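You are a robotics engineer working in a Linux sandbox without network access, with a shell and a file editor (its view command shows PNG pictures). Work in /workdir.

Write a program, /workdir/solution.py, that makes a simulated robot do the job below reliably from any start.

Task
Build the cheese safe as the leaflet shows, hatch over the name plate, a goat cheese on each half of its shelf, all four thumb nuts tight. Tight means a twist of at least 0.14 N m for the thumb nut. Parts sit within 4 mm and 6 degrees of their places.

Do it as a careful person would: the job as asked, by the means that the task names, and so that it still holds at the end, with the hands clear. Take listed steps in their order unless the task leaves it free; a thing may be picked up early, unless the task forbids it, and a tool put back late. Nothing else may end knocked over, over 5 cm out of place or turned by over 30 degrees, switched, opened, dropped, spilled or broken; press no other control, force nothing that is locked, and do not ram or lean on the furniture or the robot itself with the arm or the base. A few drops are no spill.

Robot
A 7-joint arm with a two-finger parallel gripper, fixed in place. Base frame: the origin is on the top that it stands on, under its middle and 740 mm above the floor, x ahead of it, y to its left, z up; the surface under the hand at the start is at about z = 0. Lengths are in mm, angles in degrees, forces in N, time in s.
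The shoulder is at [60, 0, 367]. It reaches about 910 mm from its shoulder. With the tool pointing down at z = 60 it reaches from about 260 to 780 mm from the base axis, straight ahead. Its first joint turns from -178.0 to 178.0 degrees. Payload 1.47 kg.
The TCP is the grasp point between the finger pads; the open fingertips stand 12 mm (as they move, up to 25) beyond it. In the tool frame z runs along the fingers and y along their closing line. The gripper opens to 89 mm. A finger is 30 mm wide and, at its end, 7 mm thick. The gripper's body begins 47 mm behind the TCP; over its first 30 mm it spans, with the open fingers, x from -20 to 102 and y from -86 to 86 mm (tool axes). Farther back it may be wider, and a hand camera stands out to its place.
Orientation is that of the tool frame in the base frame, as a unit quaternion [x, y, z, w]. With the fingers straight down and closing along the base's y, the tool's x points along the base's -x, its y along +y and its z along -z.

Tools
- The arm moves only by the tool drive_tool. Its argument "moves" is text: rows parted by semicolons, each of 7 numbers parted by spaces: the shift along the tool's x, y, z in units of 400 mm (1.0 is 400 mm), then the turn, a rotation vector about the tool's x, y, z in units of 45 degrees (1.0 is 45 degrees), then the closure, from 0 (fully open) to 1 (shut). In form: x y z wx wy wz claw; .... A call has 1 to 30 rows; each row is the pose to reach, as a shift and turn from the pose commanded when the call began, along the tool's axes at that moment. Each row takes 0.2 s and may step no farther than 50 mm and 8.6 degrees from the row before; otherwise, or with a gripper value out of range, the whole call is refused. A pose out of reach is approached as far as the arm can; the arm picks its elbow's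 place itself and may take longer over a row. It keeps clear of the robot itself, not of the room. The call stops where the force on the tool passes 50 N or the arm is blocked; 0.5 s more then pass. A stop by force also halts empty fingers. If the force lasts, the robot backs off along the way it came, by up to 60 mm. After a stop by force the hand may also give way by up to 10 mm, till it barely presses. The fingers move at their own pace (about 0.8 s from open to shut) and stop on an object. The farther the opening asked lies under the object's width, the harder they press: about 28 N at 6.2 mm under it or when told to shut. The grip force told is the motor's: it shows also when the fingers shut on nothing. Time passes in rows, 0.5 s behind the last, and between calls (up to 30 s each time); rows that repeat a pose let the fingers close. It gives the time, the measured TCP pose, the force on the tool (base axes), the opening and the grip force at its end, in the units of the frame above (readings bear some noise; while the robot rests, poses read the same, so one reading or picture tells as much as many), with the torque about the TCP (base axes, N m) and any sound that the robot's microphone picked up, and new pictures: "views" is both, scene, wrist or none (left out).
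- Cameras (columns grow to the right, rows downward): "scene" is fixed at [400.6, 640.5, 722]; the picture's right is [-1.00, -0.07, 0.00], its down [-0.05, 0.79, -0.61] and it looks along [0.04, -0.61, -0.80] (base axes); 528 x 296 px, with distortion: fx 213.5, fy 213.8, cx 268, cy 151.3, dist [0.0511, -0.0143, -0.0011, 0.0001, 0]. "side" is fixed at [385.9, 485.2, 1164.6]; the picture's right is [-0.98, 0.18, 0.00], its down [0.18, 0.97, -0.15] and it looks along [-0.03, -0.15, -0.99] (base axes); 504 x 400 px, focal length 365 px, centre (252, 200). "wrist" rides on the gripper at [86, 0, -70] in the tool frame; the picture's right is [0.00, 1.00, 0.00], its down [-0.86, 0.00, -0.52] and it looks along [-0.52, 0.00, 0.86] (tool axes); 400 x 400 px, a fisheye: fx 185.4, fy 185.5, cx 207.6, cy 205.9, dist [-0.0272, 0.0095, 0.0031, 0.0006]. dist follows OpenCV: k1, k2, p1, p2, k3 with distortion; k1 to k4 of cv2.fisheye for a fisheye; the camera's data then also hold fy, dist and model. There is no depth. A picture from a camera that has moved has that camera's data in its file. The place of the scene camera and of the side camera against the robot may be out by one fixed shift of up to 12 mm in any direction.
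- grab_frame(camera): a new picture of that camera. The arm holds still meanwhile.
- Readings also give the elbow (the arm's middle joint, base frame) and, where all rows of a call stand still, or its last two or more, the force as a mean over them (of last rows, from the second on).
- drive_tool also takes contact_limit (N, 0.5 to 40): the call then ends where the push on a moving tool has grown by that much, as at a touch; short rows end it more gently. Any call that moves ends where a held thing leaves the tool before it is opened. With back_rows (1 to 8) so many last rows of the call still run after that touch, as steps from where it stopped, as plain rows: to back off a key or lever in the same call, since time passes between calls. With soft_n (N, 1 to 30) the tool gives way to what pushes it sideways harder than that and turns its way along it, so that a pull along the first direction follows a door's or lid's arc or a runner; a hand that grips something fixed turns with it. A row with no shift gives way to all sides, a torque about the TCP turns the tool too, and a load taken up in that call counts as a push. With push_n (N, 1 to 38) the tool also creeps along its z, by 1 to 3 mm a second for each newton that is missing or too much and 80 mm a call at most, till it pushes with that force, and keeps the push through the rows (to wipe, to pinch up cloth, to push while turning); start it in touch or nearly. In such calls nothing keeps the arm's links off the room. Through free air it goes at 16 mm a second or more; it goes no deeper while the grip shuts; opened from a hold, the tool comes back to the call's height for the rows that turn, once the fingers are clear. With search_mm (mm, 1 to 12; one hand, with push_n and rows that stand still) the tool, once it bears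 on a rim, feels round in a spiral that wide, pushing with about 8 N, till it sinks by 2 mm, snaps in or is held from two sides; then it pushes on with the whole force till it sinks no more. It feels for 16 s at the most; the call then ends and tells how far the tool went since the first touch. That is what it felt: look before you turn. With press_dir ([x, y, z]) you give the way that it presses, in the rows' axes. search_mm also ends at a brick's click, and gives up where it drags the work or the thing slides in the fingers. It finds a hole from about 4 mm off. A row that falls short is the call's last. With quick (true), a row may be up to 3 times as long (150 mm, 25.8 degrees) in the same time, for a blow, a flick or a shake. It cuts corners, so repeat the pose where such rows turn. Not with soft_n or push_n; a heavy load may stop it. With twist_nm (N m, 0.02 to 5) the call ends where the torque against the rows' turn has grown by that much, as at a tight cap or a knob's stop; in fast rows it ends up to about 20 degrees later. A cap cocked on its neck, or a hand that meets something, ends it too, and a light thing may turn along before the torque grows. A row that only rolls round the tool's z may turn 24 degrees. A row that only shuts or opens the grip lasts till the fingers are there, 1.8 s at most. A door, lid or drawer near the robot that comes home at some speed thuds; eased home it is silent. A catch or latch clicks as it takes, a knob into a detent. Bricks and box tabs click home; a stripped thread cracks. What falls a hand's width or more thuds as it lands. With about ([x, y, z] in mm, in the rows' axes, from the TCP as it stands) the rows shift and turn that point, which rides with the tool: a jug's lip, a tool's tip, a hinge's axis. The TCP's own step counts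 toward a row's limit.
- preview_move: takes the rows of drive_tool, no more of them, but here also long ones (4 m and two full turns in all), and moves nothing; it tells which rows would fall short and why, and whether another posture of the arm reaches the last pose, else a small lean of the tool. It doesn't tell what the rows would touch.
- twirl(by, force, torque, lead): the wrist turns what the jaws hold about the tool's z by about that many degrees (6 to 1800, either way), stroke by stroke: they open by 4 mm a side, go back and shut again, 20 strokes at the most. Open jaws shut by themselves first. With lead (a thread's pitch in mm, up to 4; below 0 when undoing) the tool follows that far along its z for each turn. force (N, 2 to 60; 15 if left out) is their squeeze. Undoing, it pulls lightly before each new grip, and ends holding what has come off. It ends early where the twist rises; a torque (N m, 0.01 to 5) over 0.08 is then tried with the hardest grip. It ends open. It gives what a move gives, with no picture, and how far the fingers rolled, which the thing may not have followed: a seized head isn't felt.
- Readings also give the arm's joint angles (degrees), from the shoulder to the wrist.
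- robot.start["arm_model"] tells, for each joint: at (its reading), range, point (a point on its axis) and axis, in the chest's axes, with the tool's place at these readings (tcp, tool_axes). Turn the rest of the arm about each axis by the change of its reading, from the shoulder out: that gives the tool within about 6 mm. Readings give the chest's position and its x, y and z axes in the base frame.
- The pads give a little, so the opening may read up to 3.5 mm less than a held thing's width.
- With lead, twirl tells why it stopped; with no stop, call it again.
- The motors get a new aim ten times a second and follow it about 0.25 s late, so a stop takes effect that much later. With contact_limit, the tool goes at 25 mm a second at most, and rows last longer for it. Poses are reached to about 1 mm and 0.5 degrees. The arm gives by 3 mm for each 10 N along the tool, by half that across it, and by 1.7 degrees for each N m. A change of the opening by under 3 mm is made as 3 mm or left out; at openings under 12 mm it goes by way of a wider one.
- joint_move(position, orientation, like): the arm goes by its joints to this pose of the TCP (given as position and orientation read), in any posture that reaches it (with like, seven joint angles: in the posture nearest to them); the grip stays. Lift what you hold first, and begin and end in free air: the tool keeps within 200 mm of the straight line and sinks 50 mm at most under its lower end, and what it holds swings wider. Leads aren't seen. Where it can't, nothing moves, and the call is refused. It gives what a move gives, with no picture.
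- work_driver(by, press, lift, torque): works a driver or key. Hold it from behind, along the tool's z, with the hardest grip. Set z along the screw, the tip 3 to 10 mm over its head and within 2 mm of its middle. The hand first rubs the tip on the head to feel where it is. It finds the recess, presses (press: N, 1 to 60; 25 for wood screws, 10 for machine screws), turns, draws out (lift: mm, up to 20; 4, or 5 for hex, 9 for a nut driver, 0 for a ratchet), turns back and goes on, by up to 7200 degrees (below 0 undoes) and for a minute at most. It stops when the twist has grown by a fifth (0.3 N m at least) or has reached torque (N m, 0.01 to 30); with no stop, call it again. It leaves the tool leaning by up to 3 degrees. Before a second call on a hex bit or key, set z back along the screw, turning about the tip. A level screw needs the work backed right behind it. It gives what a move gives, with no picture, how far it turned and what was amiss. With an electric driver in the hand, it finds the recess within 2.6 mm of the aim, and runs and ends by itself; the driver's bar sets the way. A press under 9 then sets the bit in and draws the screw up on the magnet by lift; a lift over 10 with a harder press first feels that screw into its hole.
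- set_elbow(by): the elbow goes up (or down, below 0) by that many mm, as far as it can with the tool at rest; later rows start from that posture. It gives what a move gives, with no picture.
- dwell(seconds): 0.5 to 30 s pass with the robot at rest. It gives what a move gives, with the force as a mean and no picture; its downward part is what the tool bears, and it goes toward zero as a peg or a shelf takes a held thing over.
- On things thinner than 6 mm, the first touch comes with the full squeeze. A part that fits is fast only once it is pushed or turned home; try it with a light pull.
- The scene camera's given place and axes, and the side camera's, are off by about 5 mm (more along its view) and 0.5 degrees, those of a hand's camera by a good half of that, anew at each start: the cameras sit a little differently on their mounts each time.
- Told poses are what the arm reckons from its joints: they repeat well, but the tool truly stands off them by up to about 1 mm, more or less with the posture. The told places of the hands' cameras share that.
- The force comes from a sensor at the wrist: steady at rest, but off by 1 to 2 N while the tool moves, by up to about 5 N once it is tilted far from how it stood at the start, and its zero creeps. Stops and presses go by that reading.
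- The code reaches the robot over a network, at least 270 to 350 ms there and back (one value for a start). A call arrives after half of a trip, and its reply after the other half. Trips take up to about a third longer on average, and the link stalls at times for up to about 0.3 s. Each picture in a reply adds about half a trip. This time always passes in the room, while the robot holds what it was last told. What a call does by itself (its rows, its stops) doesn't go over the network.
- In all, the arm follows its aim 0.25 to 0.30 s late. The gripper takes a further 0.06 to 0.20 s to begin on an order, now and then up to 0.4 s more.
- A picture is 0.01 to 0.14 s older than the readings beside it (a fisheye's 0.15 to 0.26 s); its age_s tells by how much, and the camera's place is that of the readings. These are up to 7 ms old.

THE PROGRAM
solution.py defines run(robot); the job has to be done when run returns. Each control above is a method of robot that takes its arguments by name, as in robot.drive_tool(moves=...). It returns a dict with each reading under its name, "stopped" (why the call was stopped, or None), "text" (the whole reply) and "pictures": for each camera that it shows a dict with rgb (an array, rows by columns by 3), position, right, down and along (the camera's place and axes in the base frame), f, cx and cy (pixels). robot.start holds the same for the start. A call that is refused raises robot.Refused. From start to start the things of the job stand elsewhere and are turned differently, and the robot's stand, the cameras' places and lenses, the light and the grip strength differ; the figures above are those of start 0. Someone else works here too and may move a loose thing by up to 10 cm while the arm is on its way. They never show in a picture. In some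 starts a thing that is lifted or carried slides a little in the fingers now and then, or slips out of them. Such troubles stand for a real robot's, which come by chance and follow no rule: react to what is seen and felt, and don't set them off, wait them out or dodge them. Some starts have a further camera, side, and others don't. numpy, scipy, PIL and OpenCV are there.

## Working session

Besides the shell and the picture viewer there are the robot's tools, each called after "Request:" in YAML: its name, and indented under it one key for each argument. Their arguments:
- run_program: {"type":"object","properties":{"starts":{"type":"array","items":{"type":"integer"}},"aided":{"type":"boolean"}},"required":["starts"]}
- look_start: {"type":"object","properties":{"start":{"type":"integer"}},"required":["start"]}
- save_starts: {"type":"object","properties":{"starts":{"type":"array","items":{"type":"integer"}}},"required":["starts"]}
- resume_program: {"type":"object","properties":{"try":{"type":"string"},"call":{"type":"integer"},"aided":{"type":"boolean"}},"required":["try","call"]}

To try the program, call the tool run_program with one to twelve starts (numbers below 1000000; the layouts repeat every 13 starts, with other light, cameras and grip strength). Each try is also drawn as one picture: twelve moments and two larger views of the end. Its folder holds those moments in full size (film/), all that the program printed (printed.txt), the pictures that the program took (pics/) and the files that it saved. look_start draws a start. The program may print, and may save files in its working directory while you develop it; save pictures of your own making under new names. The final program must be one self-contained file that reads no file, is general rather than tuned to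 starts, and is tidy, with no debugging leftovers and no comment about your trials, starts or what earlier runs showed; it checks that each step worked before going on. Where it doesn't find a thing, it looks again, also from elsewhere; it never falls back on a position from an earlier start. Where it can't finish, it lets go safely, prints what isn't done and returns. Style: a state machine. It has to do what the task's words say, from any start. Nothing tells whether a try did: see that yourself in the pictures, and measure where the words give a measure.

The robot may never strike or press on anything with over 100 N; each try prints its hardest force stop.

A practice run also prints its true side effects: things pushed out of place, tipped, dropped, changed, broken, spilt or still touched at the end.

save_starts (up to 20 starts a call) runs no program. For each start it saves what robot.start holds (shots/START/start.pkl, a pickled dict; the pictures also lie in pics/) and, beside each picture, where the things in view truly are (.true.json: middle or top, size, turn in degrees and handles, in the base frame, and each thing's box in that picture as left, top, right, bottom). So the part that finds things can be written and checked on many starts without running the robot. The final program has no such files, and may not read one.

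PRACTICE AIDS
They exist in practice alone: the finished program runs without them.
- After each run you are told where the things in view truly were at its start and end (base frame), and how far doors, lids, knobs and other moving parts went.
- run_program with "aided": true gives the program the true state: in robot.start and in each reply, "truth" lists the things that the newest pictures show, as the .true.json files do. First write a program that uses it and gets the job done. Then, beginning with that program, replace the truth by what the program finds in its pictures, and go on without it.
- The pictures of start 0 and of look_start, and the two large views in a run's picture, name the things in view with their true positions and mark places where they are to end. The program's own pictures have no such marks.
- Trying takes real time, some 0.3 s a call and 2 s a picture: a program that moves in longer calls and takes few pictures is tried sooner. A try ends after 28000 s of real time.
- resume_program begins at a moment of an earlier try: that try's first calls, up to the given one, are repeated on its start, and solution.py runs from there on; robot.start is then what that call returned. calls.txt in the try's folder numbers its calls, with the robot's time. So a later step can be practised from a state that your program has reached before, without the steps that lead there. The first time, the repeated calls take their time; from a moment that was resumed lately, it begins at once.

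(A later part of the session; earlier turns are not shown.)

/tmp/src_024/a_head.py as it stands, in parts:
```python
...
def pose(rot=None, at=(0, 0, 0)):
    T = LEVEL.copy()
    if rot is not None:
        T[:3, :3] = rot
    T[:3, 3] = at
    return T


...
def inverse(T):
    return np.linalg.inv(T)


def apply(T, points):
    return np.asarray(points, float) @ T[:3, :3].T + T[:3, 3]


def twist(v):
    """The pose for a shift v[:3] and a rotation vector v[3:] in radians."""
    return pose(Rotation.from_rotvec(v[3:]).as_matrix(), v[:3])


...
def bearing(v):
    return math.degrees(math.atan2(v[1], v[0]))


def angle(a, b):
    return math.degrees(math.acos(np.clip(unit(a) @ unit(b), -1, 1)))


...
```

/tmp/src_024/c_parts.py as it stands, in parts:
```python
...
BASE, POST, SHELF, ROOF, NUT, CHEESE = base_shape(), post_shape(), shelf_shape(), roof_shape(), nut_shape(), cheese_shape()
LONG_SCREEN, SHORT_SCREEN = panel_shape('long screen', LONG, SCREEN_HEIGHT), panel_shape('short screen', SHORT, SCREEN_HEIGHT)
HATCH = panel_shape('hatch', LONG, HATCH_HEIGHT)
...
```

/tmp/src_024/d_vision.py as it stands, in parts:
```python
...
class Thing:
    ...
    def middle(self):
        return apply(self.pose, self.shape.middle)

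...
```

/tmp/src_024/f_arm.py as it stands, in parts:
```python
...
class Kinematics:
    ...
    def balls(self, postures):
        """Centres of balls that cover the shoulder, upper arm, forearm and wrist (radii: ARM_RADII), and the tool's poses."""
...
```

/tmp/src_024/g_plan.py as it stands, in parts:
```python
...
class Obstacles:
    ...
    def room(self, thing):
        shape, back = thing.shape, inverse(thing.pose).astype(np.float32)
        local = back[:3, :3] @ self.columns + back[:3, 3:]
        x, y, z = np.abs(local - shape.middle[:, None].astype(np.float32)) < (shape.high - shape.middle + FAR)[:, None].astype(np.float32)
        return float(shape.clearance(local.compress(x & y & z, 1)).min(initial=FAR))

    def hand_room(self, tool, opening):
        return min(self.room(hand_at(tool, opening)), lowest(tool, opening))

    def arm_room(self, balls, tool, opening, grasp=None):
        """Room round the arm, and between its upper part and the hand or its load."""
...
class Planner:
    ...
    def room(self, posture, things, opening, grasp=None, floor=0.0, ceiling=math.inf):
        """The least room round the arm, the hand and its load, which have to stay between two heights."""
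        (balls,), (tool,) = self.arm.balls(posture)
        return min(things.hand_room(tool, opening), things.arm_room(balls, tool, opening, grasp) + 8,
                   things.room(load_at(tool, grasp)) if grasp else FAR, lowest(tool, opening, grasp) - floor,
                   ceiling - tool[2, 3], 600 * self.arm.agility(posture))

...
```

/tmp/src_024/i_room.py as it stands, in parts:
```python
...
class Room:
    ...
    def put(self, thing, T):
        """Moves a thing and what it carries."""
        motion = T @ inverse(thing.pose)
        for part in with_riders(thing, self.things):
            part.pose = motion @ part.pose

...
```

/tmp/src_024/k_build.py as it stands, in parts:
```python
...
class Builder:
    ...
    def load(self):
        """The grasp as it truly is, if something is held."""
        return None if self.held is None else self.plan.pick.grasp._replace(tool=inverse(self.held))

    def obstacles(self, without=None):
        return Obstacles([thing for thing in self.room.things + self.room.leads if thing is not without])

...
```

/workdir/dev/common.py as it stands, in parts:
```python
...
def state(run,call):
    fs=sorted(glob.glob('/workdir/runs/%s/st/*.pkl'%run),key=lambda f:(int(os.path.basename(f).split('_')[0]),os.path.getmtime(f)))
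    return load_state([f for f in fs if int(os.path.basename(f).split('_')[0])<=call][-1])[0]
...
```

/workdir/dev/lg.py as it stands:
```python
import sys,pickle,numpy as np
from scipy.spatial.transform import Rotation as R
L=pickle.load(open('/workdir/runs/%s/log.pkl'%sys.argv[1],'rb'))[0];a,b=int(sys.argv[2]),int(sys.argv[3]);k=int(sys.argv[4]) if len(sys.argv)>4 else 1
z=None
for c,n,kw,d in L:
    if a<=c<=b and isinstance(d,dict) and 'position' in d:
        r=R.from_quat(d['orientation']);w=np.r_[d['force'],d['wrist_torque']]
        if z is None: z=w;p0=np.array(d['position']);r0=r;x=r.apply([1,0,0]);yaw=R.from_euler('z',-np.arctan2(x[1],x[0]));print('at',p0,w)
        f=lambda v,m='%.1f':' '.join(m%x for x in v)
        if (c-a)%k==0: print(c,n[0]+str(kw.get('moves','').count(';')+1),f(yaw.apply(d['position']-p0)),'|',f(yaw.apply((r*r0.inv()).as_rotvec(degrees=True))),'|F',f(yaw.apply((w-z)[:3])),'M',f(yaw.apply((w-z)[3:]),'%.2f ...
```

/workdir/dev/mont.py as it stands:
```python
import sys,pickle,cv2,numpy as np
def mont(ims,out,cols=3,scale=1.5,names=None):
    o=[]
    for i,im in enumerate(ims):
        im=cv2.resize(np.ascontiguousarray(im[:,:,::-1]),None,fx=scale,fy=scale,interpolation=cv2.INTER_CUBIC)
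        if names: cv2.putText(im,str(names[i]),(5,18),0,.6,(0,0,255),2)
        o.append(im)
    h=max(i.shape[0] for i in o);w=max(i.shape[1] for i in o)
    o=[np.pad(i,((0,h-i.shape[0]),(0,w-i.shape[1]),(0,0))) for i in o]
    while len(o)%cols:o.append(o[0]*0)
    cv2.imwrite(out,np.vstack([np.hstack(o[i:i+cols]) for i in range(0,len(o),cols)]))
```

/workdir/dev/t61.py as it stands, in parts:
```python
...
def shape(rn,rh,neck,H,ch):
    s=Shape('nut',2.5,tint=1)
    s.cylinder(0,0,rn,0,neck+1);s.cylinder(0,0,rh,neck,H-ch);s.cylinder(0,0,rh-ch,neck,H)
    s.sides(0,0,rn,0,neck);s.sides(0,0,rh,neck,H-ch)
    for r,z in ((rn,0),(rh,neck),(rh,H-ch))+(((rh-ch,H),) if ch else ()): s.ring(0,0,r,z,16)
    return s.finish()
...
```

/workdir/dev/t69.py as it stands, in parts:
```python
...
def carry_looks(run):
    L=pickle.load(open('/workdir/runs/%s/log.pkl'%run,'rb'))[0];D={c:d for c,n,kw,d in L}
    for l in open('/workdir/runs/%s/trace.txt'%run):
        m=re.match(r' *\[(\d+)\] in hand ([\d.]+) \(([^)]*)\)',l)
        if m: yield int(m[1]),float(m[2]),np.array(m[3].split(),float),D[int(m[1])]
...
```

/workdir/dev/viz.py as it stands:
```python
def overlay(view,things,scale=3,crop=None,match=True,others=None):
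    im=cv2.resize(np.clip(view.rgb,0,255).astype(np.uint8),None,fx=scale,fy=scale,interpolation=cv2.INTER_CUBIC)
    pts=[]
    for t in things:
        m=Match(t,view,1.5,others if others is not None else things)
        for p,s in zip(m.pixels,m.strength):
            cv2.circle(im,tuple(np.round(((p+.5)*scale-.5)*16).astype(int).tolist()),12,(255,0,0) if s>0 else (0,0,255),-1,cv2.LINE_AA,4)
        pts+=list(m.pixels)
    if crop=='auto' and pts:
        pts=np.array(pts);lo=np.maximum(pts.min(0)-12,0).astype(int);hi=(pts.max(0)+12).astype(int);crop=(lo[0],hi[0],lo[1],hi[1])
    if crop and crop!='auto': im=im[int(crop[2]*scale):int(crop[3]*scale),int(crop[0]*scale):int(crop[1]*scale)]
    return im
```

```bash
cd /workdir; cat > dev/t70.py <<'E'
# true slides in the fingers, all kinds of parts
exec(open('/workdir/dev/t69.py').read().split("if __name__")[0])
import glob
for f in sorted(glob.glob('/workdir/runs/02[0-4]_*/trace.txt')):
    run=f.split('/')[-2];out=[];n=0
    try:
      for c,sc,v,d in carry_looks(run):
        if 'truth' not in d or not d['truth']: continue
        n+=1
        if abs(v[2])>2.5 or abs(v[0])>2.5 or abs(v[4])>2.5: out.append(c)
    except Exception as e: print(run,e)
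    print(run,n,out[:14])
E
python dev/t70.py | cut -c1-150; grep -l "left the\|leaves" runs/02*/trace.txt
```

```text
020_start2 12 [480]
021_start11 6 []
021_start12 20 []
021_start2 6 [386]
021_start8 8 []
022_start26 0 []
022_start27 0 []
022_start28 0 []
022_start29 0 []
022_start30 0 []
022_start31 0 []
022_start32 0 []
022_start33 0 []
022_start34 0 []
022_start35 0 []
022_start36 0 []
022_start37 0 []
023_start39 38 [329, 336, 345, 347, 443, 445, 447, 477, 479, 481, 486, 488, 490, 492]
023_start40 35 [151, 556, 558, 560, 562, 564, 592, 594, 597, 599, 656, 658, 761, 763]
023_start41 63 [515, 517, 519, 522, 524, 544, 546, 549, 551, 554, 556, 558, 590, 592]
023_start42 8 []
023_start43 0 []
023_start44 2 []
023_start45 33 [796, 798, 800, 802, 833, 835]
023_start46 4 []
023_start47 30 [428, 430, 445, 447, 503, 510, 518, 520, 646, 648, 650, 652, 655]
023_start48 54 [504, 507, 510, 512, 514, 516, 551, 554, 558, 560, 597, 601, 605, 607]
023_start49 30 [513, 515, 518, 520, 556, 558, 560, 589, 591]
023_start50 34 [499, 503, 506, 510, 512, 514, 516, 520, 522, 524, 526, 528, 536]
024_start52 0 []
024_start54 49 [347, 396, 398, 402, 404, 409, 411, 470, 592, 646, 720, 722, 847, 849]
024_start55 0 []
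024_start56 45 [146, 148, 269, 451, 453, 502, 504, 507, 509, 557, 559, 608, 610, 669]
024_start57 0 []
024_start58 0 []
024_start59 33 [821, 824, 826, 828, 831, 833]
024_start60 16 []
024_start61 0 []
024_start62 0 []
024_start63 34 []
024_start64 0 []
runs/023_start39/trace.txt
runs/023_start47/trace.txt
runs/024_start56/trace.txt
runs/024_start58/trace.txt
runs/024_start61/trace.txt
runs/024_start62/trace.txt
```

```bash
cd /workdir; cat > dev/t70.py <<'E'
# true slides in the fingers, all kinds of parts (first look after each grip)
exec(open('/workdir/dev/common.py').read())
import glob,re
S={s.name:s for s in (POST,SHELF,ROOF,CHEESE,LONG_SCREEN,SHORT_SCREEN,HATCH,NUT)}
for f in sorted(glob.glob('/workdir/runs/02[0-4]_*/trace.txt')):
    run=f.split('/')[-2];out=[];n=0
    if not os.path.exists(f[:-9]+'log.pkl'): continue
    L=pickle.load(open(f[:-9]+'log.pkl','rb'))[0];D={c:d for c,n_,kw,d in L};fresh=False
    for l in open(f):
        m=re.match(r' *\[(\d+)\] plan (post|shelf|roof|cheese|long screen|short screen|hatch|nut) .*cost [\d.]+ \(([^)]*)\)',l)
        if m: sh=S[m[2]];v=np.array(m[3].split(),float);g=twist(np.r_[v[:3],np.radians(v[3:])]);fresh=True
        m=re.match(r' *\[(\d+)\] in hand ([\d.]+) \(([^)]*)\)',l)
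        if m and fresh:
            fresh=False;c=int(m[1]);d=D[c];p=D[c-1]
            if not d.get('truth') or isinstance(p,str) or 'position' not in p: continue
            tool=pose(Rotation.from_quat(p['orientation']).as_matrix(),p['position']);nom=tool@inverse(g);mid=apply(nom,sh.middle)
            T=min(d['truth'],key=lambda t:np.linalg.norm(t['centre']-mid));e=(T['centre']-mid)@tool[:3,:3];n+=1
            tilt=angle(nom[:3,2],Z);tilt=min(tilt,180-tilt)
            if sh in (SHELF,ROOF): e[2]=0 if abs(e[2])<20 else e[2]; e[0]=0 if abs(e[0])<6 else e[0]
            if max(abs(e[0]),abs(e[2]))>3 or abs(T['tilt']-tilt)>2.5: out.append('%d %s x%.0f z%.0f t%d/%.0f est %s'%(c,sh.name[:5],e[0],e[2],T['tilt'],tilt,np.round(np.array(m[3].split(),float)[[0,2,4]]).astype(int)))
    if n: print(run,n,'; '.join(out))
E
python dev/t70.py | cut -c1-420
```

```text
020_start2 6 640 short x1 z4 t5/1 est [-1 -1  0]
021_start11 3 
021_start12 10 972 chees x-0 z1 t7/0 est [0 1 1]
021_start2 3 
021_start8 3 
023_start39 10 477 nut x-14 z208 t0/90 est [ 1 -1 -5]; 523 nut x51 z202 t0/0 est [0 0 6]; 559 nut x1 z156 t0/0 est [ 1  2 -9]
023_start40 11 556 nut x136 z77 t0/0 est [-2  2  5]; 592 nut x-1 z155 t0/0 est [-2  2 -3]
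023_start41 13 515 nut x160 z137 t0/90 est [-3  2  5]; 590 nut x-90 z123 t0/90 est [-2  3 -8]; 724 nut x272 z46 t0/90 est [0 0 5]; 758 nut x-208 z-52 t0/0 est [-2  3  9]; 798 nut x110 z213 t0/1 est [-4  4 -1]
023_start42 2 
023_start44 1 
023_start45 12 746 nut x128 z161 t0/90 est [ 0 -1  0]; 796 nut x82 z365 t0/0 est [ 0  0 11]; 833 nut x-285 z253 t0/90 est [-3 -3  1]
023_start46 2 
023_start47 9 646 nut x157 z63 t0/0 est [-2  3  7]
023_start48 15 504 nut x-2 z146 t0/90 est [0 0 9]; 551 nut x106 z98 t0/0 est [-1 -1  8]; 595 nut x127 z82 t0/0 est [1 1 1]; 643 nut x45 z136 t0/90 est [-1  4  0]; 685 nut x-165 z9 t0/0 est [ 0  5 -7]; 722 nut x-0 z155 t0/0 est [-3  7 -4]; 934 nut x-501 z318 t1/90 est [-2 -2  8]; 982 nut x44 z208 t1/90 est [0 0 2]
023_start49 10 513 nut x124 z160 t0/90 est [-3  3  3]; 556 nut x39 z146 t0/0 est [0 0 4]; 589 nut x1 z156 t0/0 est [-1  0 -3]
023_start50 8 497 nut x-179 z211 t0/90 est [-2  2 -1]
024_start54 12 888 chees x-0 z0 t3/0 est [-1  0  3]
024_start56 8 146 post x0 z5 t1/0 est [ 1  4 -1]
024_start59 12 819 chees x-0 z-3 t3/0 est [ 0  0 -2]
024_start60 8 553 chees x-1 z-1 t4/0 est [-1  1 -1]
024_start63 17 652 chees x-2 z2 t7/0 est [-1  2  0]
```

```bash
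cd /workdir; python dev/lg.py 024_start54 986 996 | cut -c1-150; python - <<'E'
import pickle
L=pickle.load(open('/workdir/runs/024_start54/log.pkl','rb'))[0]
for c,n,kw,d in L:
    if c in (990,991,992): print(c,d['joint angles'],[l for l in d['text'].split('\n') if ':' not in l[:20]][:3])
E
sed -n 146,153p runs/024_start54/trace.txt | cut -c1-160; grep -n "^[a-z]\|!!\|stopped\|plan \|seat " runs/024_start56/trace.txt | cut -c1-150 | sed -n 1,70p
```

```text
at [486.1 -87.2 233.5] [ 0.7   0.9   2.1  -0.14  0.14 -0.01]
986 d5 0.0 0.0 0.0 | 0.0 0.0 0.0 |F 0.0 0.0 0.0 M 0.00 0.00 0.00 8.1 
987 d5 -1.9 0.6 -0.4 | -0.1 0.1 -1.0 |F 0.6 0.1 -0.8 M 0.01 0.06 0.00 8.1 
988 d5 0.2 1.1 -0.3 | 0.0 0.1 -1.0 |F -0.1 1.0 -1.0 M -0.05 0.17 0.02 8.1 
989 d3 -4.1 1.5 -6.3 | 0.3 0.4 -0.8 |F -6.3 -1.4 8.0 M -0.10 0.04 -0.08 8.1 
990 d1 -4.1 1.3 -7.2 | 0.4 0.4 -0.6 |F -7.0 -1.0 8.0 M -0.11 0.07 -0.06 8.1 
991 d8 -2.5 0.3 -5.3 | 0.4 1.1 -0.5 |F -6.0 2.0 -3.1 M 0.12 0.54 0.10 8.1 
992 d9 0.8 0.8 54.7 | 0.1 0.2 -0.9 |F 0.6 0.4 -1.9 M -0.03 0.12 0.00 8.1 
993 d1 0.8 0.8 54.4 | 0.0 0.1 -0.9 |F 0.6 0.4 -2.4 M -0.04 0.13 0.01 8.1 
994 d8 0.5 0.6 61.9 | 0.1 0.2 -0.9 |F 0.6 0.2 -2.3 M 0.01 0.12 0.01 8.1 
995 j1 -4.6 0.6 65.0 | -0.3 0.5 -1.4 |F 0.7 0.1 -2.4 M 0.01 0.15 0.01 8.1 
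990 [-9.6, 1.1, -2.0, 134.1, 1.6, 43.0, 121.3] ["joints allow a turn about the tool's z of: [50.0, -290.0]"]
991 [-9.7, 0.4, -2.2, 134.7, 2.3, 42.9, 120.3] ["joints allow a turn about the tool's z of: [50.0, -290.0]"]
992 [-9.8, -4.9, -2.3, 129.5, 0.9, 54.0, 121.6] ["joints allow a turn about the tool's z of: [50.0, -290.0]"]
INSERT call 412 t 689 cpu 76
  [449] rest True 0.8 (-2.1 0.3 7.6)
  [449] seat True height 0.8 (0.61 0.02 0.38 0.07 0.85 0) (-2.1 0.3 7.6)
RELEASE call 450 t 733 cpu 76
LOCATE call 452 t 737 cpu 76
  [456] refind rack 0.86 (325.3 312.6 13.8) (0.5 0.2)
  [456] plan short screen lower left screen cost 2.6 (20 0 71 179.75 0 9.42) (492 -82 26)
GRASP call 456 t 742 cpu 77
39:  [131] plan post back right post cost 5.5 (0 0 135 173.87 -0 -46.59) (361 146 20)
50:  [173] seat True height 1.0 (2.96 -0.48 -0.21 0.44 -1.48 0.38) (-0.7 -0 4.1)
57:  [182] plan post front left post cost 2.3 (0 0 135 0 170 0) (555 247 19)
67:  [208] stopped drive_tool stopped in row 5: the force on the tool changed by as much as was asked; the commanded pose now lies on the ro
68:insert: stopped in row 5: the force on the tool changed by as much as was asked; the commanded pose now lies on the row's line, as far along as the
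77:  [239] seat True height 0.6 (0.55 -0.93 -0.31 0.03 0.09 0.01) (1.7 0.9 3.4)
84:  [254] plan post front right post cost 3.8 (0 0 135 110.4 110.4 -29.58) (376 268 20)
95:  [294] seat True height 0.3 (0.42 -0.7 0.39 -0.21 -0.3 0.13) (0.3 0 3.4)
102:  [303] plan post back left post cost 1.4 (0 0 135 127.28 -127.28 -0) (540 124 21)
107:  [313] stopped joint_move the held thing left the tool; the commanded pose is now the measured one
108:carry: the held thing left the tool; the commanded pose is now the measured one
115:  [327] plan post None cost 2.0 (-17.67 -0 14.36 0 70 0) (480 -160 145)
118:  [333] stopped drive_tool stopped in row 7: the force on the tool changed by as much as was asked; the commanded pose now lies on the ro
119:grasp: the fingers met something at the post
124:  [343] plan post None cost 2.5 (-0 -17.67 14.36 -54.34 54.34 77.6) (480 -160 145)
127:  [349] stopped drive_tool stopped in row 9: the force on the tool changed by as much as was asked; the commanded pose now lies on the ro
128:grasp: the fingers met something at the post
133:  [359] plan post None cost 2.0 (-17.67 -0 14.36 0 70 0) (480 -160 145)
138:  [370] stopped joint_move the held thing left the tool; the commanded pose is now the measured one
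139:carry: the held thing left the tool; the commanded pose is now the measured one
146:  [386] plan post None cost 4.4 (-34.6 0 22.5 127.28 -0 127.28) (460 -20 145)
152:  [401] stopped drive_tool stopped in row 12: the force on the tool passed its limit at 79 N (the readings are from after the stop); the 
153:carry: stopped in row 12: the force on the tool passed its limit at 79 N (the readings are from after the stop); the commanded pose is now the mea
158:  [407] stopped drive_tool stopped in row 12: the force on the tool passed its limit at 61 N (the readings are from after the stop); the 
159:carry: stopped in row 12: the force on the tool passed its limit at 61 N (the readings are from after the stop); the commanded pose is now the mea
163:  [413] stopped drive_tool stopped in row 12: the force on the tool passed its limit at 78 N (the readings are from after the stop); the 
164:carry: stopped in row 12: the force on the tool passed its limit at 78 N (the readings are from after the stop); the commanded pose is now the mea
171:  [429] seat True height 0.4 (0.1 -0.07 -0 -0.01 0 -0.71) (-0.8 0 2.6)
174:no part of this step can be taken
175:skipped back left post
179:  [439] plan short screen lower left screen cost 1.7 (10 0 76 180 0 0) (547 186 26)
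189:  [497] stopped drive_tool stopped in row 3: the force on the tool changed by as much as was asked; the commanded pose now lies on the ro
190:insert: stopped in row 3: the force on the tool changed by as much as was asked; the commanded pose now lies on the row's line, as far along as th
203:  [552] stopped drive_tool stopped in row 3: the force on the tool changed by as much as was asked; the commanded pose now lies on the ro
204:insert: stopped in row 3: the force on the tool changed by as much as was asked; the commanded pose now lies on the row's line, as far along as th
212:  [602] stopped drive_tool stopped in row 3: the force on the tool changed by as much as was asked; the commanded pose now lies on the ro
213:insert: stopped in row 3: the force on the tool changed by as much as was asked; the commanded pose now lies on the row's line, as far along as th
222:  [664] stopped drive_tool stopped in row 2: the force on the tool changed by as much as was asked; the commanded pose now lies on the ro
223:insert: stopped in row 2: the force on the tool changed by as much as was asked; the commanded pose now lies on the row's line, as far along as th
234:  [715] seat True height -2.8 (-1 1.7 0.03 0.2 0.47 -1.88) (-2.8 1.1 8.2)
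238:  [722] plan short screen lower left screen cost 1.7 (10 0 76 180 0 0) (547 187 26)
248:insert: the arm fell short
258:  [839] seat True height -0.3 (0.04 0.05 0.21 0.14 1.01 -0.04) (-2.8 0.5 8.3)
262:  [846] plan short screen lower left screen cost 1.7 (10 0 76 180 0 0) (547 186 26)
273:  [909] seat True height 1.2 (6.77 -1.01 -0.11 -0.01 -0.38 -0) (1.9 -2.4 6.5)
280:  [919] plan short screen lower right screen cost 2.8 (-20 0 71 -0 -174 -0) (369 207 26)
290:insert: the arm fell short
295:carry: the short screen cannot go to its place as it is held
300:carry: the short screen cannot go to its place as it is held
309:insert: the arm fell short
325:  [1096] stopped drive_tool stopped in row 2: the force on the tool changed by as much as was asked; the commanded pose now lies on the ro
326:insert: stopped in row 2: the force on the tool changed by as much as was asked; the commanded pose now lies on the row's line, as far along as th
335:insert: the arm fell short
```

```bash
cd /workdir; sed -n '107,121p;139,156p' runs/024_start56/trace.txt | cut -c1-150; python dev/lg.py 024_start56 329 334 | cut -c1-150;python dev/lg.py 024_start56 398 403 | cut -c1-150; python - <<'E'
import pickle
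L=pickle.load(open('/workdir/runs/024_start56/log.pkl','rb'))[0]
for c,n,kw,d in L:
    if c in (331,347,392,400,406) and 'truth' in d: print(c,n,[(t['name'],t['centre'],t['yaw'],t['tilt']) for t in d['truth'] if 'post' in t['name']])
E
cat dev/pic.py
```

```text
  [313] stopped joint_move the held thing left the tool; the commanded pose is now the measured one
carry: the held thing left the tool; the commanded pose is now the measured one
RECOVER call 313 t 513 cpu 77
SEEK call 314 t 514 cpu 77
  [320] refind post 0.75 (346.7 77.6 14.8) (30.9 97.3)
CHOOSE call 320 t 522 cpu 80
LOCATE call 320 t 522 cpu 86
  [327] refind post 0.79 (346.8 77.8 15.2) (0.9 1.5)
  [327] plan post None cost 2.0 (-17.67 -0 14.36 0 70 0) (480 -160 145)
GRASP call 327 t 546 cpu 92
  [331] last look 0.87 (0.4 0.6)
  [333] stopped drive_tool stopped in row 7: the force on the tool changed by as much as was asked; the commanded pose now lies on the ro
grasp: the fingers met something at the post
RECOVER call 333 t 562 cpu 92
CHOOSE call 337 t 572 cpu 92
carry: the held thing left the tool; the commanded pose is now the measured one
RECOVER call 370 t 665 cpu 121
SEEK call 371 t 666 cpu 121
  [378] refind post 0.85 (480.2 80.4 15.7) (135.8 166.8)
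CHOOSE call 378 t 676 cpu 123
LOCATE call 378 t 676 cpu 125
  [386] refind post 0.8 (480.4 80.6 15.3) (0.2 0.4)
  [386] plan post None cost 4.4 (-34.6 0 22.5 127.28 -0 127.28) (460 -20 145)
GRASP call 386 t 694 cpu 125
  [392] last look 0.91 (0.2 0.2)
  [395] grip 30 25.7 (0 -0.1 0.6 -0.02 0.1 0)
CARRY call 397 t 718 cpu 125
  [400] in hand 0.73 (1.18 0.08 0.48 -0.28 -1.56 -0.02) 30 (0.73 0.67 0.73 0.72 0.52 0.73 0.42 0.73 0.45)
  [401] stopped drive_tool stopped in row 12: the force on the tool passed its limit at 79 N (the readings are from after the stop); the 
carry: stopped in row 12: the force on the tool passed its limit at 79 N (the readings are from after the stop); the commanded pose is now the measure
RECOVER call 401 t 725 cpu 126
PARK call 404 t 732 cpu 126
CARRY call 404 t 732 cpu 126
at [417.4  63.9 250.5] [ 0.   -0.6  -0.8   0.08  0.04 -0.05]
329 j1 0.0 0.0 0.0 | 0.0 0.0 0.0 |F 0.0 0.0 0.0 M 0.00 0.00 0.00 45.9 
330 d10 -0.4 0.0 -180.5 | -0.0 0.2 -0.1 |F 0.6 0.2 0.1 M -0.02 0.06 0.01 45.9 
332 d1 -1.4 -1.1 -183.5 | -0.5 -0.0 -0.0 |F 0.6 0.1 -0.4 M -0.01 0.10 0.02 45.9 
333 d9 -8.3 -1.1 -201.0 | -0.6 -0.1 -0.0 |F 0.4 0.3 0.2 M -0.03 0.05 0.02 45.9 stopped in row 7: the force on
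334 d1 -7.7 -0.5 -200.8 | -0.5 -0.0 -0.1 |F 0.5 -0.0 0.5 M 0.01 0.04 0.00 45.9 
at [486.5 111.3 471.3] [ 0.8  -0.2  -1.    0.02  0.08  0.07]
398 j1 0.0 0.0 0.0 | 0.0 0.0 0.0 |F 0.0 0.0 0.0 M 0.00 0.00 0.00 30.0 
399 j1 -9.8 -167.9 -129.0 | 22.4 71.3 -29.8 |F 0.3 0.8 -0.2 M 0.05 -0.10 0.11 30.0 
401 d22 -10.6 -168.2 -202.6 | 21.1 65.5 -31.7 |F 0.8 -0.3 1.0 M 0.00 -0.12 0.28 30.0 stopped in row 12: the force o
402 d1 -10.3 -167.6 -202.4 | 21.2 65.6 -31.6 |F 1.1 0.7 -0.2 M 0.03 -0.09 0.22 30.0 
403 d8 -10.3 -167.7 -194.0 | 21.2 65.6 -31.6 |F 1.0 0.5 -0.4 M 0.06 -0.08 0.19 30.0 
331 grab_frame [('grooved post', [361.0, 145.0, 93.0], -7.0, 0), ('grooved post', [346.0, 77.0, 15.0], 79.0, 90), ('grooved post', [554.0, 248.0, 93.0], 173.0, 0), ('grooved post', [375.0, 268.0, 93.0], -96.0, 0)]
347 grab_frame [('grooved post', [361.0, 145.0, 93.0], -7.0, 0), ('grooved post', [346.0, 77.0, 15.0], 79.0, 90), ('grooved post', [554.0, 248.0, 93.0], 173.0, 0), ('grooved post', [375.0, 268.0, 93.0], -96.0, 0)]
392 grab_frame [('grooved post', [361.0, 145.0, 93.0], -7.0, 0), ('grooved post', [480.0, 80.0, 15.0], 93.0, 90), ('grooved post', [554.0, 248.0, 93.0], 173.0, 0), ('grooved post', [375.0, 268.0, 93.0], -96.0, 0)]
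400 grab_frame [('grooved post', [361.0, 145.0, 93.0], -7.0, 0), ('grooved post', [460.0, -19.0, 292.0], 1.0, 0), ('grooved post', [554.0, 248.0, 93.0], 173.0, 0), ('grooved post', [375.0, 268.0, 93.0], -96.0, 0)]
406 grab_frame [('grooved post', [361.0, 145.0, 93.0], -7.0, 0), ('grooved post', [460.0, -21.0, 293.0], 1.0, 1), ('grooved post', [554.0, 248.0, 93.0], 173.0, 0), ('grooved post', [375.0, 268.0, 93.0], -96.0, 0)]
exec(open('/workdir/dev/common.py').read())
tag=glob.glob('/workdir/runs/%s/tag_*'%sys.argv[1])[0].split('tag_')[1];I=picture_index(tag);C=[min(I,key=lambda k:abs(k-int(c))) for c in sys.argv[4:]]
mont([cv2.imread(I[c])[:,:,::-1] for c in C],'/workdir/v/a.png',int(sys.argv[2]),float(sys.argv[3]),C)
```

```bash
cd /workdir; grep -n "^def \|^exec" dev/common.py; cat > /tmp/a.py <<'E'
exec(open('/workdir/dev/common.py').read())
b=state('024_start56',400)
for t in b.room.things:
    if not t.carrier: print(t.shape.name,t.middle.round(),round(bearing(t.pose[:3,0])))
L=pickle.load(open('/workdir/runs/024_start56/log.pkl','rb'))[0]
for c,n,kw,d in L:
    if c in (399,401,407,413): print(c,d['joint angles'],d['elbow'],d['position'],d['force']);q=d['joint angles']
    if c==401: print(d['text'][:600])
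things=b.obstacles();(balls,),(tool,)=b.arm.kinematics.balls(q)
print(things.hand_room(tool,30),things.arm_room(balls,tool,30),tool)
print([ (w[:3,3].round()) for w in b.plan.put.loaded.tools][::4],b.plan.put.loaded.posture)
E
python /tmp/a.py; python dev/pic.py 024_start56 3 1.0 392 400 406
```

```text
6:def survey(n):
12:def state(run,call):
15:def pic(run,call,mount):
19:def why(pl,g,place,K,O=None):
41:def plan_view(K,c,half=260,px=520,extra=()):
50:def first(run,name,k=0):
base [458. 196.  95.] 173
roof [709. 203.  21.] -179
shelf [802. 373.  16.] -174
rack [159. 355.  14.] 173
tray [181. 196.  10.] 0
leaflet [ 536. -543.   93.] 0
board [604. 414.   4.] 174
cheese [403. 396.  16.] 0
cheese [656. 465.  18.] 0
nut [414. 466.   9.] -149
nut [471. 338.   9.] 124
nut [653. 327.   9.] 121
nut [477. 392.  10.] 123
399 [-38.2, 26.8, -2.4, 110.7, 58.6, 116.6, 34.7] [199.1, -112.0, 604.8] [460.1, -54.8, 342.3] [1.2, 0.6, -1.2]
401 [-38.7, 32.5, -1.0, 111.9, 55.5, 108.0, 24.0] [217.2, -127.0, 586.1] [459.2, -55.0, 268.7] [1.6, -0.6, 0.0]
clock: 725.3
position: [459.2, -55.0, 268.7]
orientation: [0.531, -0.503, -0.458, -0.506]
force: [1.6, -0.6, 0.0]
wrist_torque: [0.01, -0.04, 0.35]
opening: 30.0
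finger_force: 26.0
joint angles: [-38.7, 32.5, -1.0, 111.9, 55.5, 108.0, 24.0]
elbow: [217.2, -127.0, 586.1]
joints allow a turn about the tool's z of: [150.0, -270.0]
chest position: [0.1, -0.1, 367.1]
chest axes: [[1.0, 0.0, 0.0], [0.0, 1.0, 0.0], [0.0, 0.0, 1.0]]
stops so far: 1, the hardest at 79 N
stopped in row 12: the force on the tool passed its limit at 79 N (the readings are from after the stop); the commanded pose is now th
407 [-38.5, 32.5, -1.3, 112.0, 55.4, 107.8, 24.1] [217.0, -126.8, 585.9] [459.0, -56.0, 267.2] [1.6, -0.2, -1.0]
413 [-38.4, 33.1, -1.3, 111.8, 55.7, 108.2, 24.1] [219.0, -128.0, 584.0] [459.2, -54.8, 265.6] [0.7, 1.2, -2.0]
60.0 129.09874372968977 [[  0.07  -1.     0.02 459.24]
 [ -0.06   0.02   1.   -54.24]
 [ -1.    -0.07  -0.06 266.05]
 [  0.     0.     0.     1.  ]]
[array([460., -55., 123.]), array([460., -55., 202.]), array([460., -55., 282.])] [-40.01  26.69  -0.23 110.89  58.08 115.88  34.86]
```

View /workdir/v/a.png

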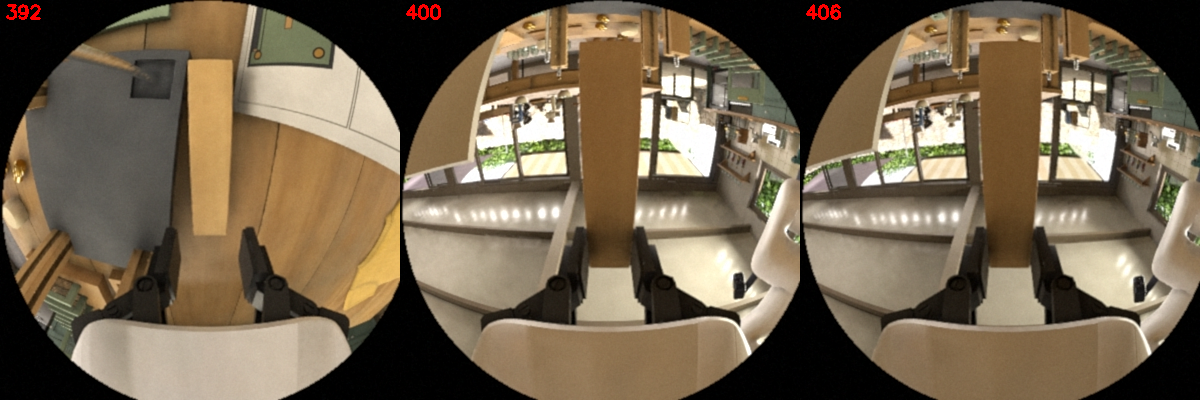

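```bash
cd /workdir; ls runs/024_start56 runs/024_start56/film | head -40; python - <<'E'
import pickle
L=pickle.load(open('/workdir/runs/024_start56/log.pkl','rb'))[0]
print([d for c,n,kw,d in L if c==400][0]['truth'])
E
```

```text
runs/024_start56:
calls.txt
film
film.png
log.pkl
pics
printed.txt
solution.py
st
tag_x1798559375775884627_9850
trace.txt

runs/024_start56/film:
00_0s.png
01_49s.png
02_114s.png
03_185s.png
04_283s.png
05_439s.png
06_603s.png
07_829s.png
08_1022s.png
09_1258s.png
10_1470s.png
11_1751s.png
[{'name': 'slate base', 'centre': [458.0, 196.0, 92.0], 'size': [228.0, 172.0, 184.0], 'yaw': 173.0, 'tilt': 0, 'foot_top_z': [0.0, 184.0]}, {'name': 'grooved post', 'centre': [361.0, 145.0, 93.0], 'size': [30.0, 30.0, 145.0], 'yaw': -7.0, 'tilt': 0, 'foot_top_z': [20.0, 165.0]}, {'name': 'grooved post', 'centre': [460.0, -19.0, 292.0], 'size': [30.0, 30.0, 145.0], 'yaw': 1.0, 'tilt': 0, 'foot_top_z': [220.0, 365.0]}, {'name': 'grooved post', 'centre': [554.0, 248.0, 93.0], 'size': [30.0, 30.0, 145.0], 'yaw': 173.0, 'tilt': 0, 'foot_top_z': [20.0, 165.0]}, {'name': 'grooved post', 'centre': [375.0, 268.0, 93.0], 'size': [30.0, 30.0, 145.0], 'yaw': -96.0, 'tilt': 0, 'foot_top_z': [20.0, 165.0]}, {'name': 'short screen', 'centre': [278.0, 339.0, 39.0], 'size': [102.0, 8.0, 66.0], 'yaw': -97.0, 'tilt': 0, 'foot_top_z': [6.0, 72.0]}, {'name': 'short screen', 'centre': [238.0, 344.0, 39.0], 'size': [102.0, 8.0, 66.0], 'yaw': -97.0, 'tilt': 0, 'foot_top_z': [6.0, 72.0]}, {'name': 'short screen', 'centre': [199.0, 349.0, 39.0], 'size': [102.0, 8.0, 66.0], 'yaw': -97.0, 'tilt': 0, 'foot_top_z': [6.0, 72.0]}, {'name': 'short screen', 'centre': [159.0, 354.0, 39.0], 'size': [102.0, 8.0, 66.0], 'yaw': -97.0, 'tilt': 0, 'foot_top_z': [6.0, 72.0]}, {'name': 'long screen',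 'centre': [119.0, 360.0, 39.0], 'size': [158.0, 8.0, 66.0], 'yaw': -97.0, 'tilt': 0, 'foot_top_z': [6.0, 72.0]}, {'name': 'long screen', 'centre': [80.0, 365.0, 39.0], 'size': [158.0, 8.0, 66.0], 'yaw': -97.0, 'tilt': 0, 'foot_top_z': [6.0, 72.0]}, {'name': 'sliding hatch', 'centre': [40.0, 370.0, 93.0], 'size': [158.0, 10.0, 174.0], 'yaw': -97.0, 'tilt': 0, 'foot_top_z': [6.0, 180.0]}, {'name': 'divided shelf', 'centre': [801.0, 373.0, 17.0], 'size': [188.0, 122.0, 34.0], 'yaw': -174.0, 'tilt': 0, 'foot_top_z': [0.0, 34.0]}, {'name': 'goat cheese', 'centre': [656.0, 464.0, 19.0], 'size': [50.0, 50.0, 30.0], 'yaw': -3.0, 'tilt': 13, 'foot_top_z': [-1.0, 40.0]}, {'name': 'goat cheese', 'centre': [402.0, 395.0, 15.0], 'size': [50.0, 50.0, 30.0], 'yaw': 126.0, 'tilt': 0, 'foot_top_z': [0.0, 30.0]}, {'name': 'notched roof', 'centre': [708.0, 202.0, 22.0], 'size': [218.0, 162.0, 44.0], 'yaw': -178.0, 'tilt': 0, 'foot_top_z': [0.0, 44.0]}]
```

```bash
cd /workdir; for l in $(seq 0 12); do for f in runs/02[2-4]_*/trace.txt; do s=$(echo $f | sed 's/.*start//;s/\/.*//'); if [ $((s%13)) = $l ]; then echo "L$l s$s $(grep 'fixture leaflet' $f | head -1 | cut -c1-110| sed 's/.*leaflet//')"; fi; done; done; cat src/e_find.py
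```

```text
L0 s26 
L0 s39  (1.7 1.42 1.36 1.34) (584.72 14.05)
L0 s52  (2.13 1.51 1.53 1.5 1.49 1.51) (586.03 14.42)
L1 s27 
L1 s40  (1.63 1.2 1.25 1.31) (509.85 -339.02)
L2 s28 
L2 s41  (1.59 1.12 1.11 1.15) (485.61 -365.71)
L2 s54  (1.98 1.33 1.42 1.06 0.99 0.99) (485.48 -366.6)
L3 s29 
L3 s42  (1.48 1.19 1.06 0.97) (508.99 -345.76)
L3 s55  (1.94 1.44 1.06 1.4 1.09 1.07) (509.38 -345.71)
L4 s30 
L4 s43  (1.31 1.37 1.31 1.3) (459.86 -695.46)
L4 s56  (1.06 1.07 1.03 1.05 1.07 1.02) (536.67 -692.67)
L5 s31 
L5 s44  (1.49 1.25 1.25 1.19) (123.68 -535.03)
L5 s57  (2.37 1.7 1.68 1.55 1.5 1.5) (126.28 -526.18)
L6 s32 
L6 s45  (1.79 1.35 1.26 0.92) (539.01 -335)
L6 s58  (2.4 1.86 1.7 1.69 1.4 1.04) (538.62 -336.56)
L7 s33 
L7 s46  (1.7 1.27 1.24 1.2) (530.58 -337.61)
L7 s59  (2.06 1.47 1.41 1.3 1.19 0.9) (530.09 -339.66)
L8 s34 
L8 s47  (1.67 1.26 0.76 0.88) (573.71 -376.48)
L8 s60  (2.07 1.58 1.13 1.12 0.99 1.04) (573.33 -379.52)
L9 s35 
L9 s48  (1.46 1.23 1.13 1.13) (202.43 -739.02)
L9 s61  (1.1 1.08 1.08 1.05 1.05 1.03) (598.27 -457.81)
L10 s36 
L10 s49  (1.66 1.27 1.25 1.26) (771.11 60.61)
L10 s62  (2.3 1.71 1.13 1.21 1.2 1.14) (770.63 62.64)
L11 s37 
L11 s50  (1.58 1.12 1.02 0.84) (530.08 -390.57)
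L11 s63  (2.09 1.59 1.48 1.01 1.38 1.01) (528.83 -390.97)
L12 s64  (1.8 1.39 1.39 1.36 1.33 1.02) (533.99 -344.47)
# ---------------------------------------------------------------- finding things

class Maps:
    """Maps of level planes: the edges and colours on which the views agree there, in a square round `centre`."""

    def __init__(self, views, centre, half, step):
        self.views, self.step, self.size = views, step, 8 * math.ceil(half / step / 4)
        self.origin = np.asarray(centre[:2], float) - (self.size - 1) / 2 * step
        self.edges, self.colours = functools.cache(self._edges), functools.cache(self._colours)

    def _fused(self, z, images, feature=lambda plane: plane):
        coarse = (np.arange(self.size // 8) * 8 + 3.5) * self.step
        points = np.stack(np.broadcast_arrays(self.origin[0] + coarse, self.origin[1] + coarse[:, None], z), -1)
        fused, total = 0, 0.02
        for view, image in zip(self.views, images):
            pixels = cv2.resize(view.project(points).astype(np.float32), (self.size,) * 2)
            nearness = (300 / np.linalg.norm(points - view.eye, axis=-1)) ** 4 * (view.eye[2] > z + 30)
            weight = cv2.resize(nearness.astype(np.float32), (self.size,) * 2)
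            weight *= cv2.remap(view.usable.view(np.uint8), pixels, None, cv2.INTER_NEAREST)
            fused, total = fused + weight * feature(cv2.remap(image, pixels, None, cv2.INTER_LINEAR)), total + weight
        return fused / total

    def _edges(self, z):
        """The edges at the height z as a complex map with doubled angles, split into its two parts."""
        def slope(plane):
            plane = cv2.GaussianBlur(plane, (0, 0), 0.8)
            across = cv2.Sobel(plane, -1, 1, 0) + 1j * cv2.Sobel(plane, -1, 0, 1)
            return across / np.hypot(np.abs(across), np.float32(0.2))
        edge = self._fused(z, (np.log(view.rgb[..., 0] + view.rgb[..., 1] + 40) for view in self.views), slope) ** 2
        return [cv2.GaussianBlur(np.ascontiguousarray(part), (0, 0), 0.8) for part in (edge.real, edge.imag)]

    def _colours(self, colour, z):
        return self._fused(z, (view.likeness(colour) for view in self.views))

    def colour_at(self, colour, z, points):
        cells = ((np.asarray(points)[..., :2] - self.origin) / self.step).reshape(-1, 2)
        return ndimage.map_coordinates(self.colours(colour, z), cells.T[::-1], order=1).reshape(np.shape(points)[:-1])

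    def paint_score(self, thing):
        """How much more of a thing's colour there is on it than beside it."""
        shape = thing.shape
        return sum(sign * np.mean([self.colour_at(shape.colour, round(point[2], -1), point) for point in apply(thing.pose, points)])
                   for points, sign in ((shape.painted, 1), (shape.unpainted, -1)) if len(points))

    def _terms(self, shape, rest, heights):
        """The shape as a sum of shifted maps: for each its place, a key for the map, a weight and the edge's normal."""
        terms = []
        for point, tangent, span in zip(apply(rest, shape.points), shape.tangents @ rest[:3, :3].T, shape.spans):
            z = min(heights, key=lambda height: abs(height - point[2]))
            if abs(z - point[2]) < 4 and abs(tangent[2]) < 0.3:
                terms.append([complex(*point[:2]), z, span, complex(-tangent[1], tangent[0])])
        length = sum(term[2] for term in terms)
        for term in terms:
            term[2] /= length
        for points, sign in ((shape.painted, 1), (shape.unpainted, -1)):
            terms += [[complex(x, y), round(z), 0.6 * sign / len(points), None] for x, y, z in apply(rest, points)]
        return terms

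    def peaks(self, shape, rest, heights, count, period=360.0):
        """The likeliest poses `flat(x, y, yaw) @ rest` of a shape, going by its colour and its edges at these heights."""
        terms, n = self._terms(shape, rest, heights), self.size
        radius = max(abs(term[0]) for term in terms)
        pad = int(radius / self.step) + 2
        padded = functools.cache(lambda z, plain: [np.pad(part, pad) for part in
                                                   ([self.colours(shape.colour, z)] if plain else self.edges(z))])
        best, best_yaw = np.full((n, n), -1, np.float32), np.zeros((n, n), np.float32)
        for yaw in np.linspace(0, period, math.ceil(math.radians(period) * max(radius, 25) / (2.5 * self.step)), endpoint=False):
            spin, score = np.exp(1j * math.radians(yaw)), np.zeros((n, n), np.float32)
            for spot, z, weight, normal in terms:
                row, column = pad + round((spot * spin).imag / self.step), pad + round((spot * spin).real / self.step)
                doubled = 1 if normal is None else (normal * spin) ** 2
                for part, factor in zip(padded(z, normal is None), (doubled.real, doubled.imag)):
                    cv2.scaleAdd(part[row:row + n, column:column + n], factor * weight, score, score)
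            best_yaw[score > best] = yaw
            best = np.maximum(best, score)
        rows, columns = np.nonzero(best == cv2.dilate(best, np.ones((2 * int(12 / self.step) + 1,) * 2, np.uint8)))
        order = np.argsort(-best[rows, columns])[:count]
        return [(float(best[r, c]), Thing(shape, flat(*(self.origin + np.array([c, r]) * self.step), best_yaw[r, c]) @ rest))
                for r, c in zip(rows[order], columns[order])]


def nearest_views(views, point, count):
    """The views that show the point from nearest."""
    showing = [view for view in views if view.shows(view.project(point))]
    return sorted(showing, key=lambda view: np.linalg.norm(view.eye - point))[:count]


def lying(shape, height, tilt=90.0):
    """The pose of a thing on its side, its z axis along x, its middle at that height over the origin."""
    return shift(z=height) @ turn(Y, tilt) @ shift(*-shape.middle)


def upright(thing):
    return abs(thing.pose[2, 2]) > 0.8


def spot_shape(colour, inside, outside, z):
    s = Shape('spot', 1)
    s.paint(colour, oval(inside, inside, z, 6), oval(outside, outside, z))
    return s


def post_top_shape():
    """The bright end of a post round its dark bore."""
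    s = block_shape('post top', 15, 15, POST_HEIGHT, 5)
    s.paint('bright', oval(9, 9, POST_HEIGHT), np.vstack([oval(0, 0, POST_HEIGHT), oval(27, 27, POST_HEIGHT, 6)]))
    return s


# for each kind of thing: what to search with, how that rests, the heights of its edges, its period in yaw, and how the thing rests
SEARCHES = {
    BASE: [(BASE, LEVEL, [DECK], 180, LEVEL)],
    ROOF: [(ROOF, LEVEL, [10, 43], 360, LEVEL)],
    SHELF: [(SHELF, LEVEL, [8, 33], 360, LEVEL)],
    RACK: [(FULL_RACK, LEVEL, [RACK_TOP, 72, 180], 360, LEVEL)],
    TRAY: [(TRAY, LEVEL, [TRAY_TOP], 180, LEVEL)],
    BOARD: [(BOARD, LEVEL, [8], 180, LEVEL)],
    LEAFLET: [(LEAFLET, LEANING_BACK, [5, 267], 360, LEVEL)],
    POST: [(post_top_shape(), shift(z=z), [POST_HEIGHT + z], 90, LEVEL) for z in (0, SLOT_FLOOR)]
    + [(PLAIN_POST, lying(POST, 15), [30], 180, LEVEL), (PLAIN_POST, lying(POST, 32, 82), [38, 47, 56], 360, LEVEL)],
    CHEESE: [(spot_shape('cheese', 14, 38, 30), LEVEL, [], 1, shift(z=4))],
    NUT: [(spot_shape('brass', 4, 24, 12), LEVEL, [], 1, lying(NUT, NUT_RADIUS))],
}


def variants(thing):
    """The poses that a coarse search cannot tell from the thing's."""
    shape, T = thing.shape, thing.pose
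    if shape is POST:
        return [T @ turn(Z, a) for a in range(0, 360, 90)]
    if shape in (ROOF, SHELF):
        return [T, T @ turn(Z, 180)]
    if shape is NUT:
        x, y, z = thing.middle
        z -= NUT_HEIGHT / 2 if upright(thing) else NUT_RADIUS
        ground = flat(x, y, 0, z if z > 5 else 0)
        return ([ground @ turn(Z, yaw) @ lying(NUT, NUT_RADIUS) for yaw in range(0, 360, 30)]
                + [ground @ lying(NUT, NUT_HEIGHT / 2, tilt) for tilt in (0, 180)])
    return [T]


def settle(thing, views, others, reaches=(4, 3, 2, 1.5)):
    """Fits a thing that rests on the table or on something low, with the play that this leaves it."""
    shape = thing.shape
    if shape is CHEESE:
        return fit(thing, views, others, reaches, ((20, 20, 4), (10, 10, 0.01)))
    if shape in (POST, NUT) and not upright(thing):
        play = ((15, 15, 4), (2, 5, 20)) if shape is POST else ((15, 15, 0.5), (0.01, 1, 20))
        return fit(thing, views, others, reaches, play, pose(turn(Z, bearing(thing.pose[:3, 2]))[:3, :3], thing.middle))
    return fit(thing, views, others, reaches, ((15, 15, 0.5), (0.1, 0.1, 0.01)) if shape is NUT else ((20, 20, 2), (0.4, 0.4, 20)))


def rested(thing, others):
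    """The thing, raised if it is over the cheese board."""
    over = any(other.shape is BOARD and other.distance(thing.middle * (1, 1, 0)) < 0.1 for other in others)
    return Thing(thing.shape, shift(z=BOARD.high[2] - thing.skin[:, 2].min()) @ thing.pose) if over else thing


def collide(thing, other):
    return other.distance(thing.middle) < 0 or thing.gap(other) < -7.5


def search(shape, maps, others, count):
    """The likeliest things of a kind that the maps show where nothing else is, each with its score."""
    found = []
    for pattern, rest, heights, period, final in SEARCHES[shape]:
        guesses = ((score, rested(Thing(shape, peak.pose @ final), others)) for score, peak in maps.peaks(pattern, rest, heights, 400, period))
        found += itertools.islice((guess for guess in guesses if (shape is LEAFLET or math.dist(guess[1].middle[:2], SHOULDER[:2]) < REACH)
                                   and not any(collide(guess[1], other) for other in others)), count)
    return sorted(found, key=lambda pair: -pair[0])
```

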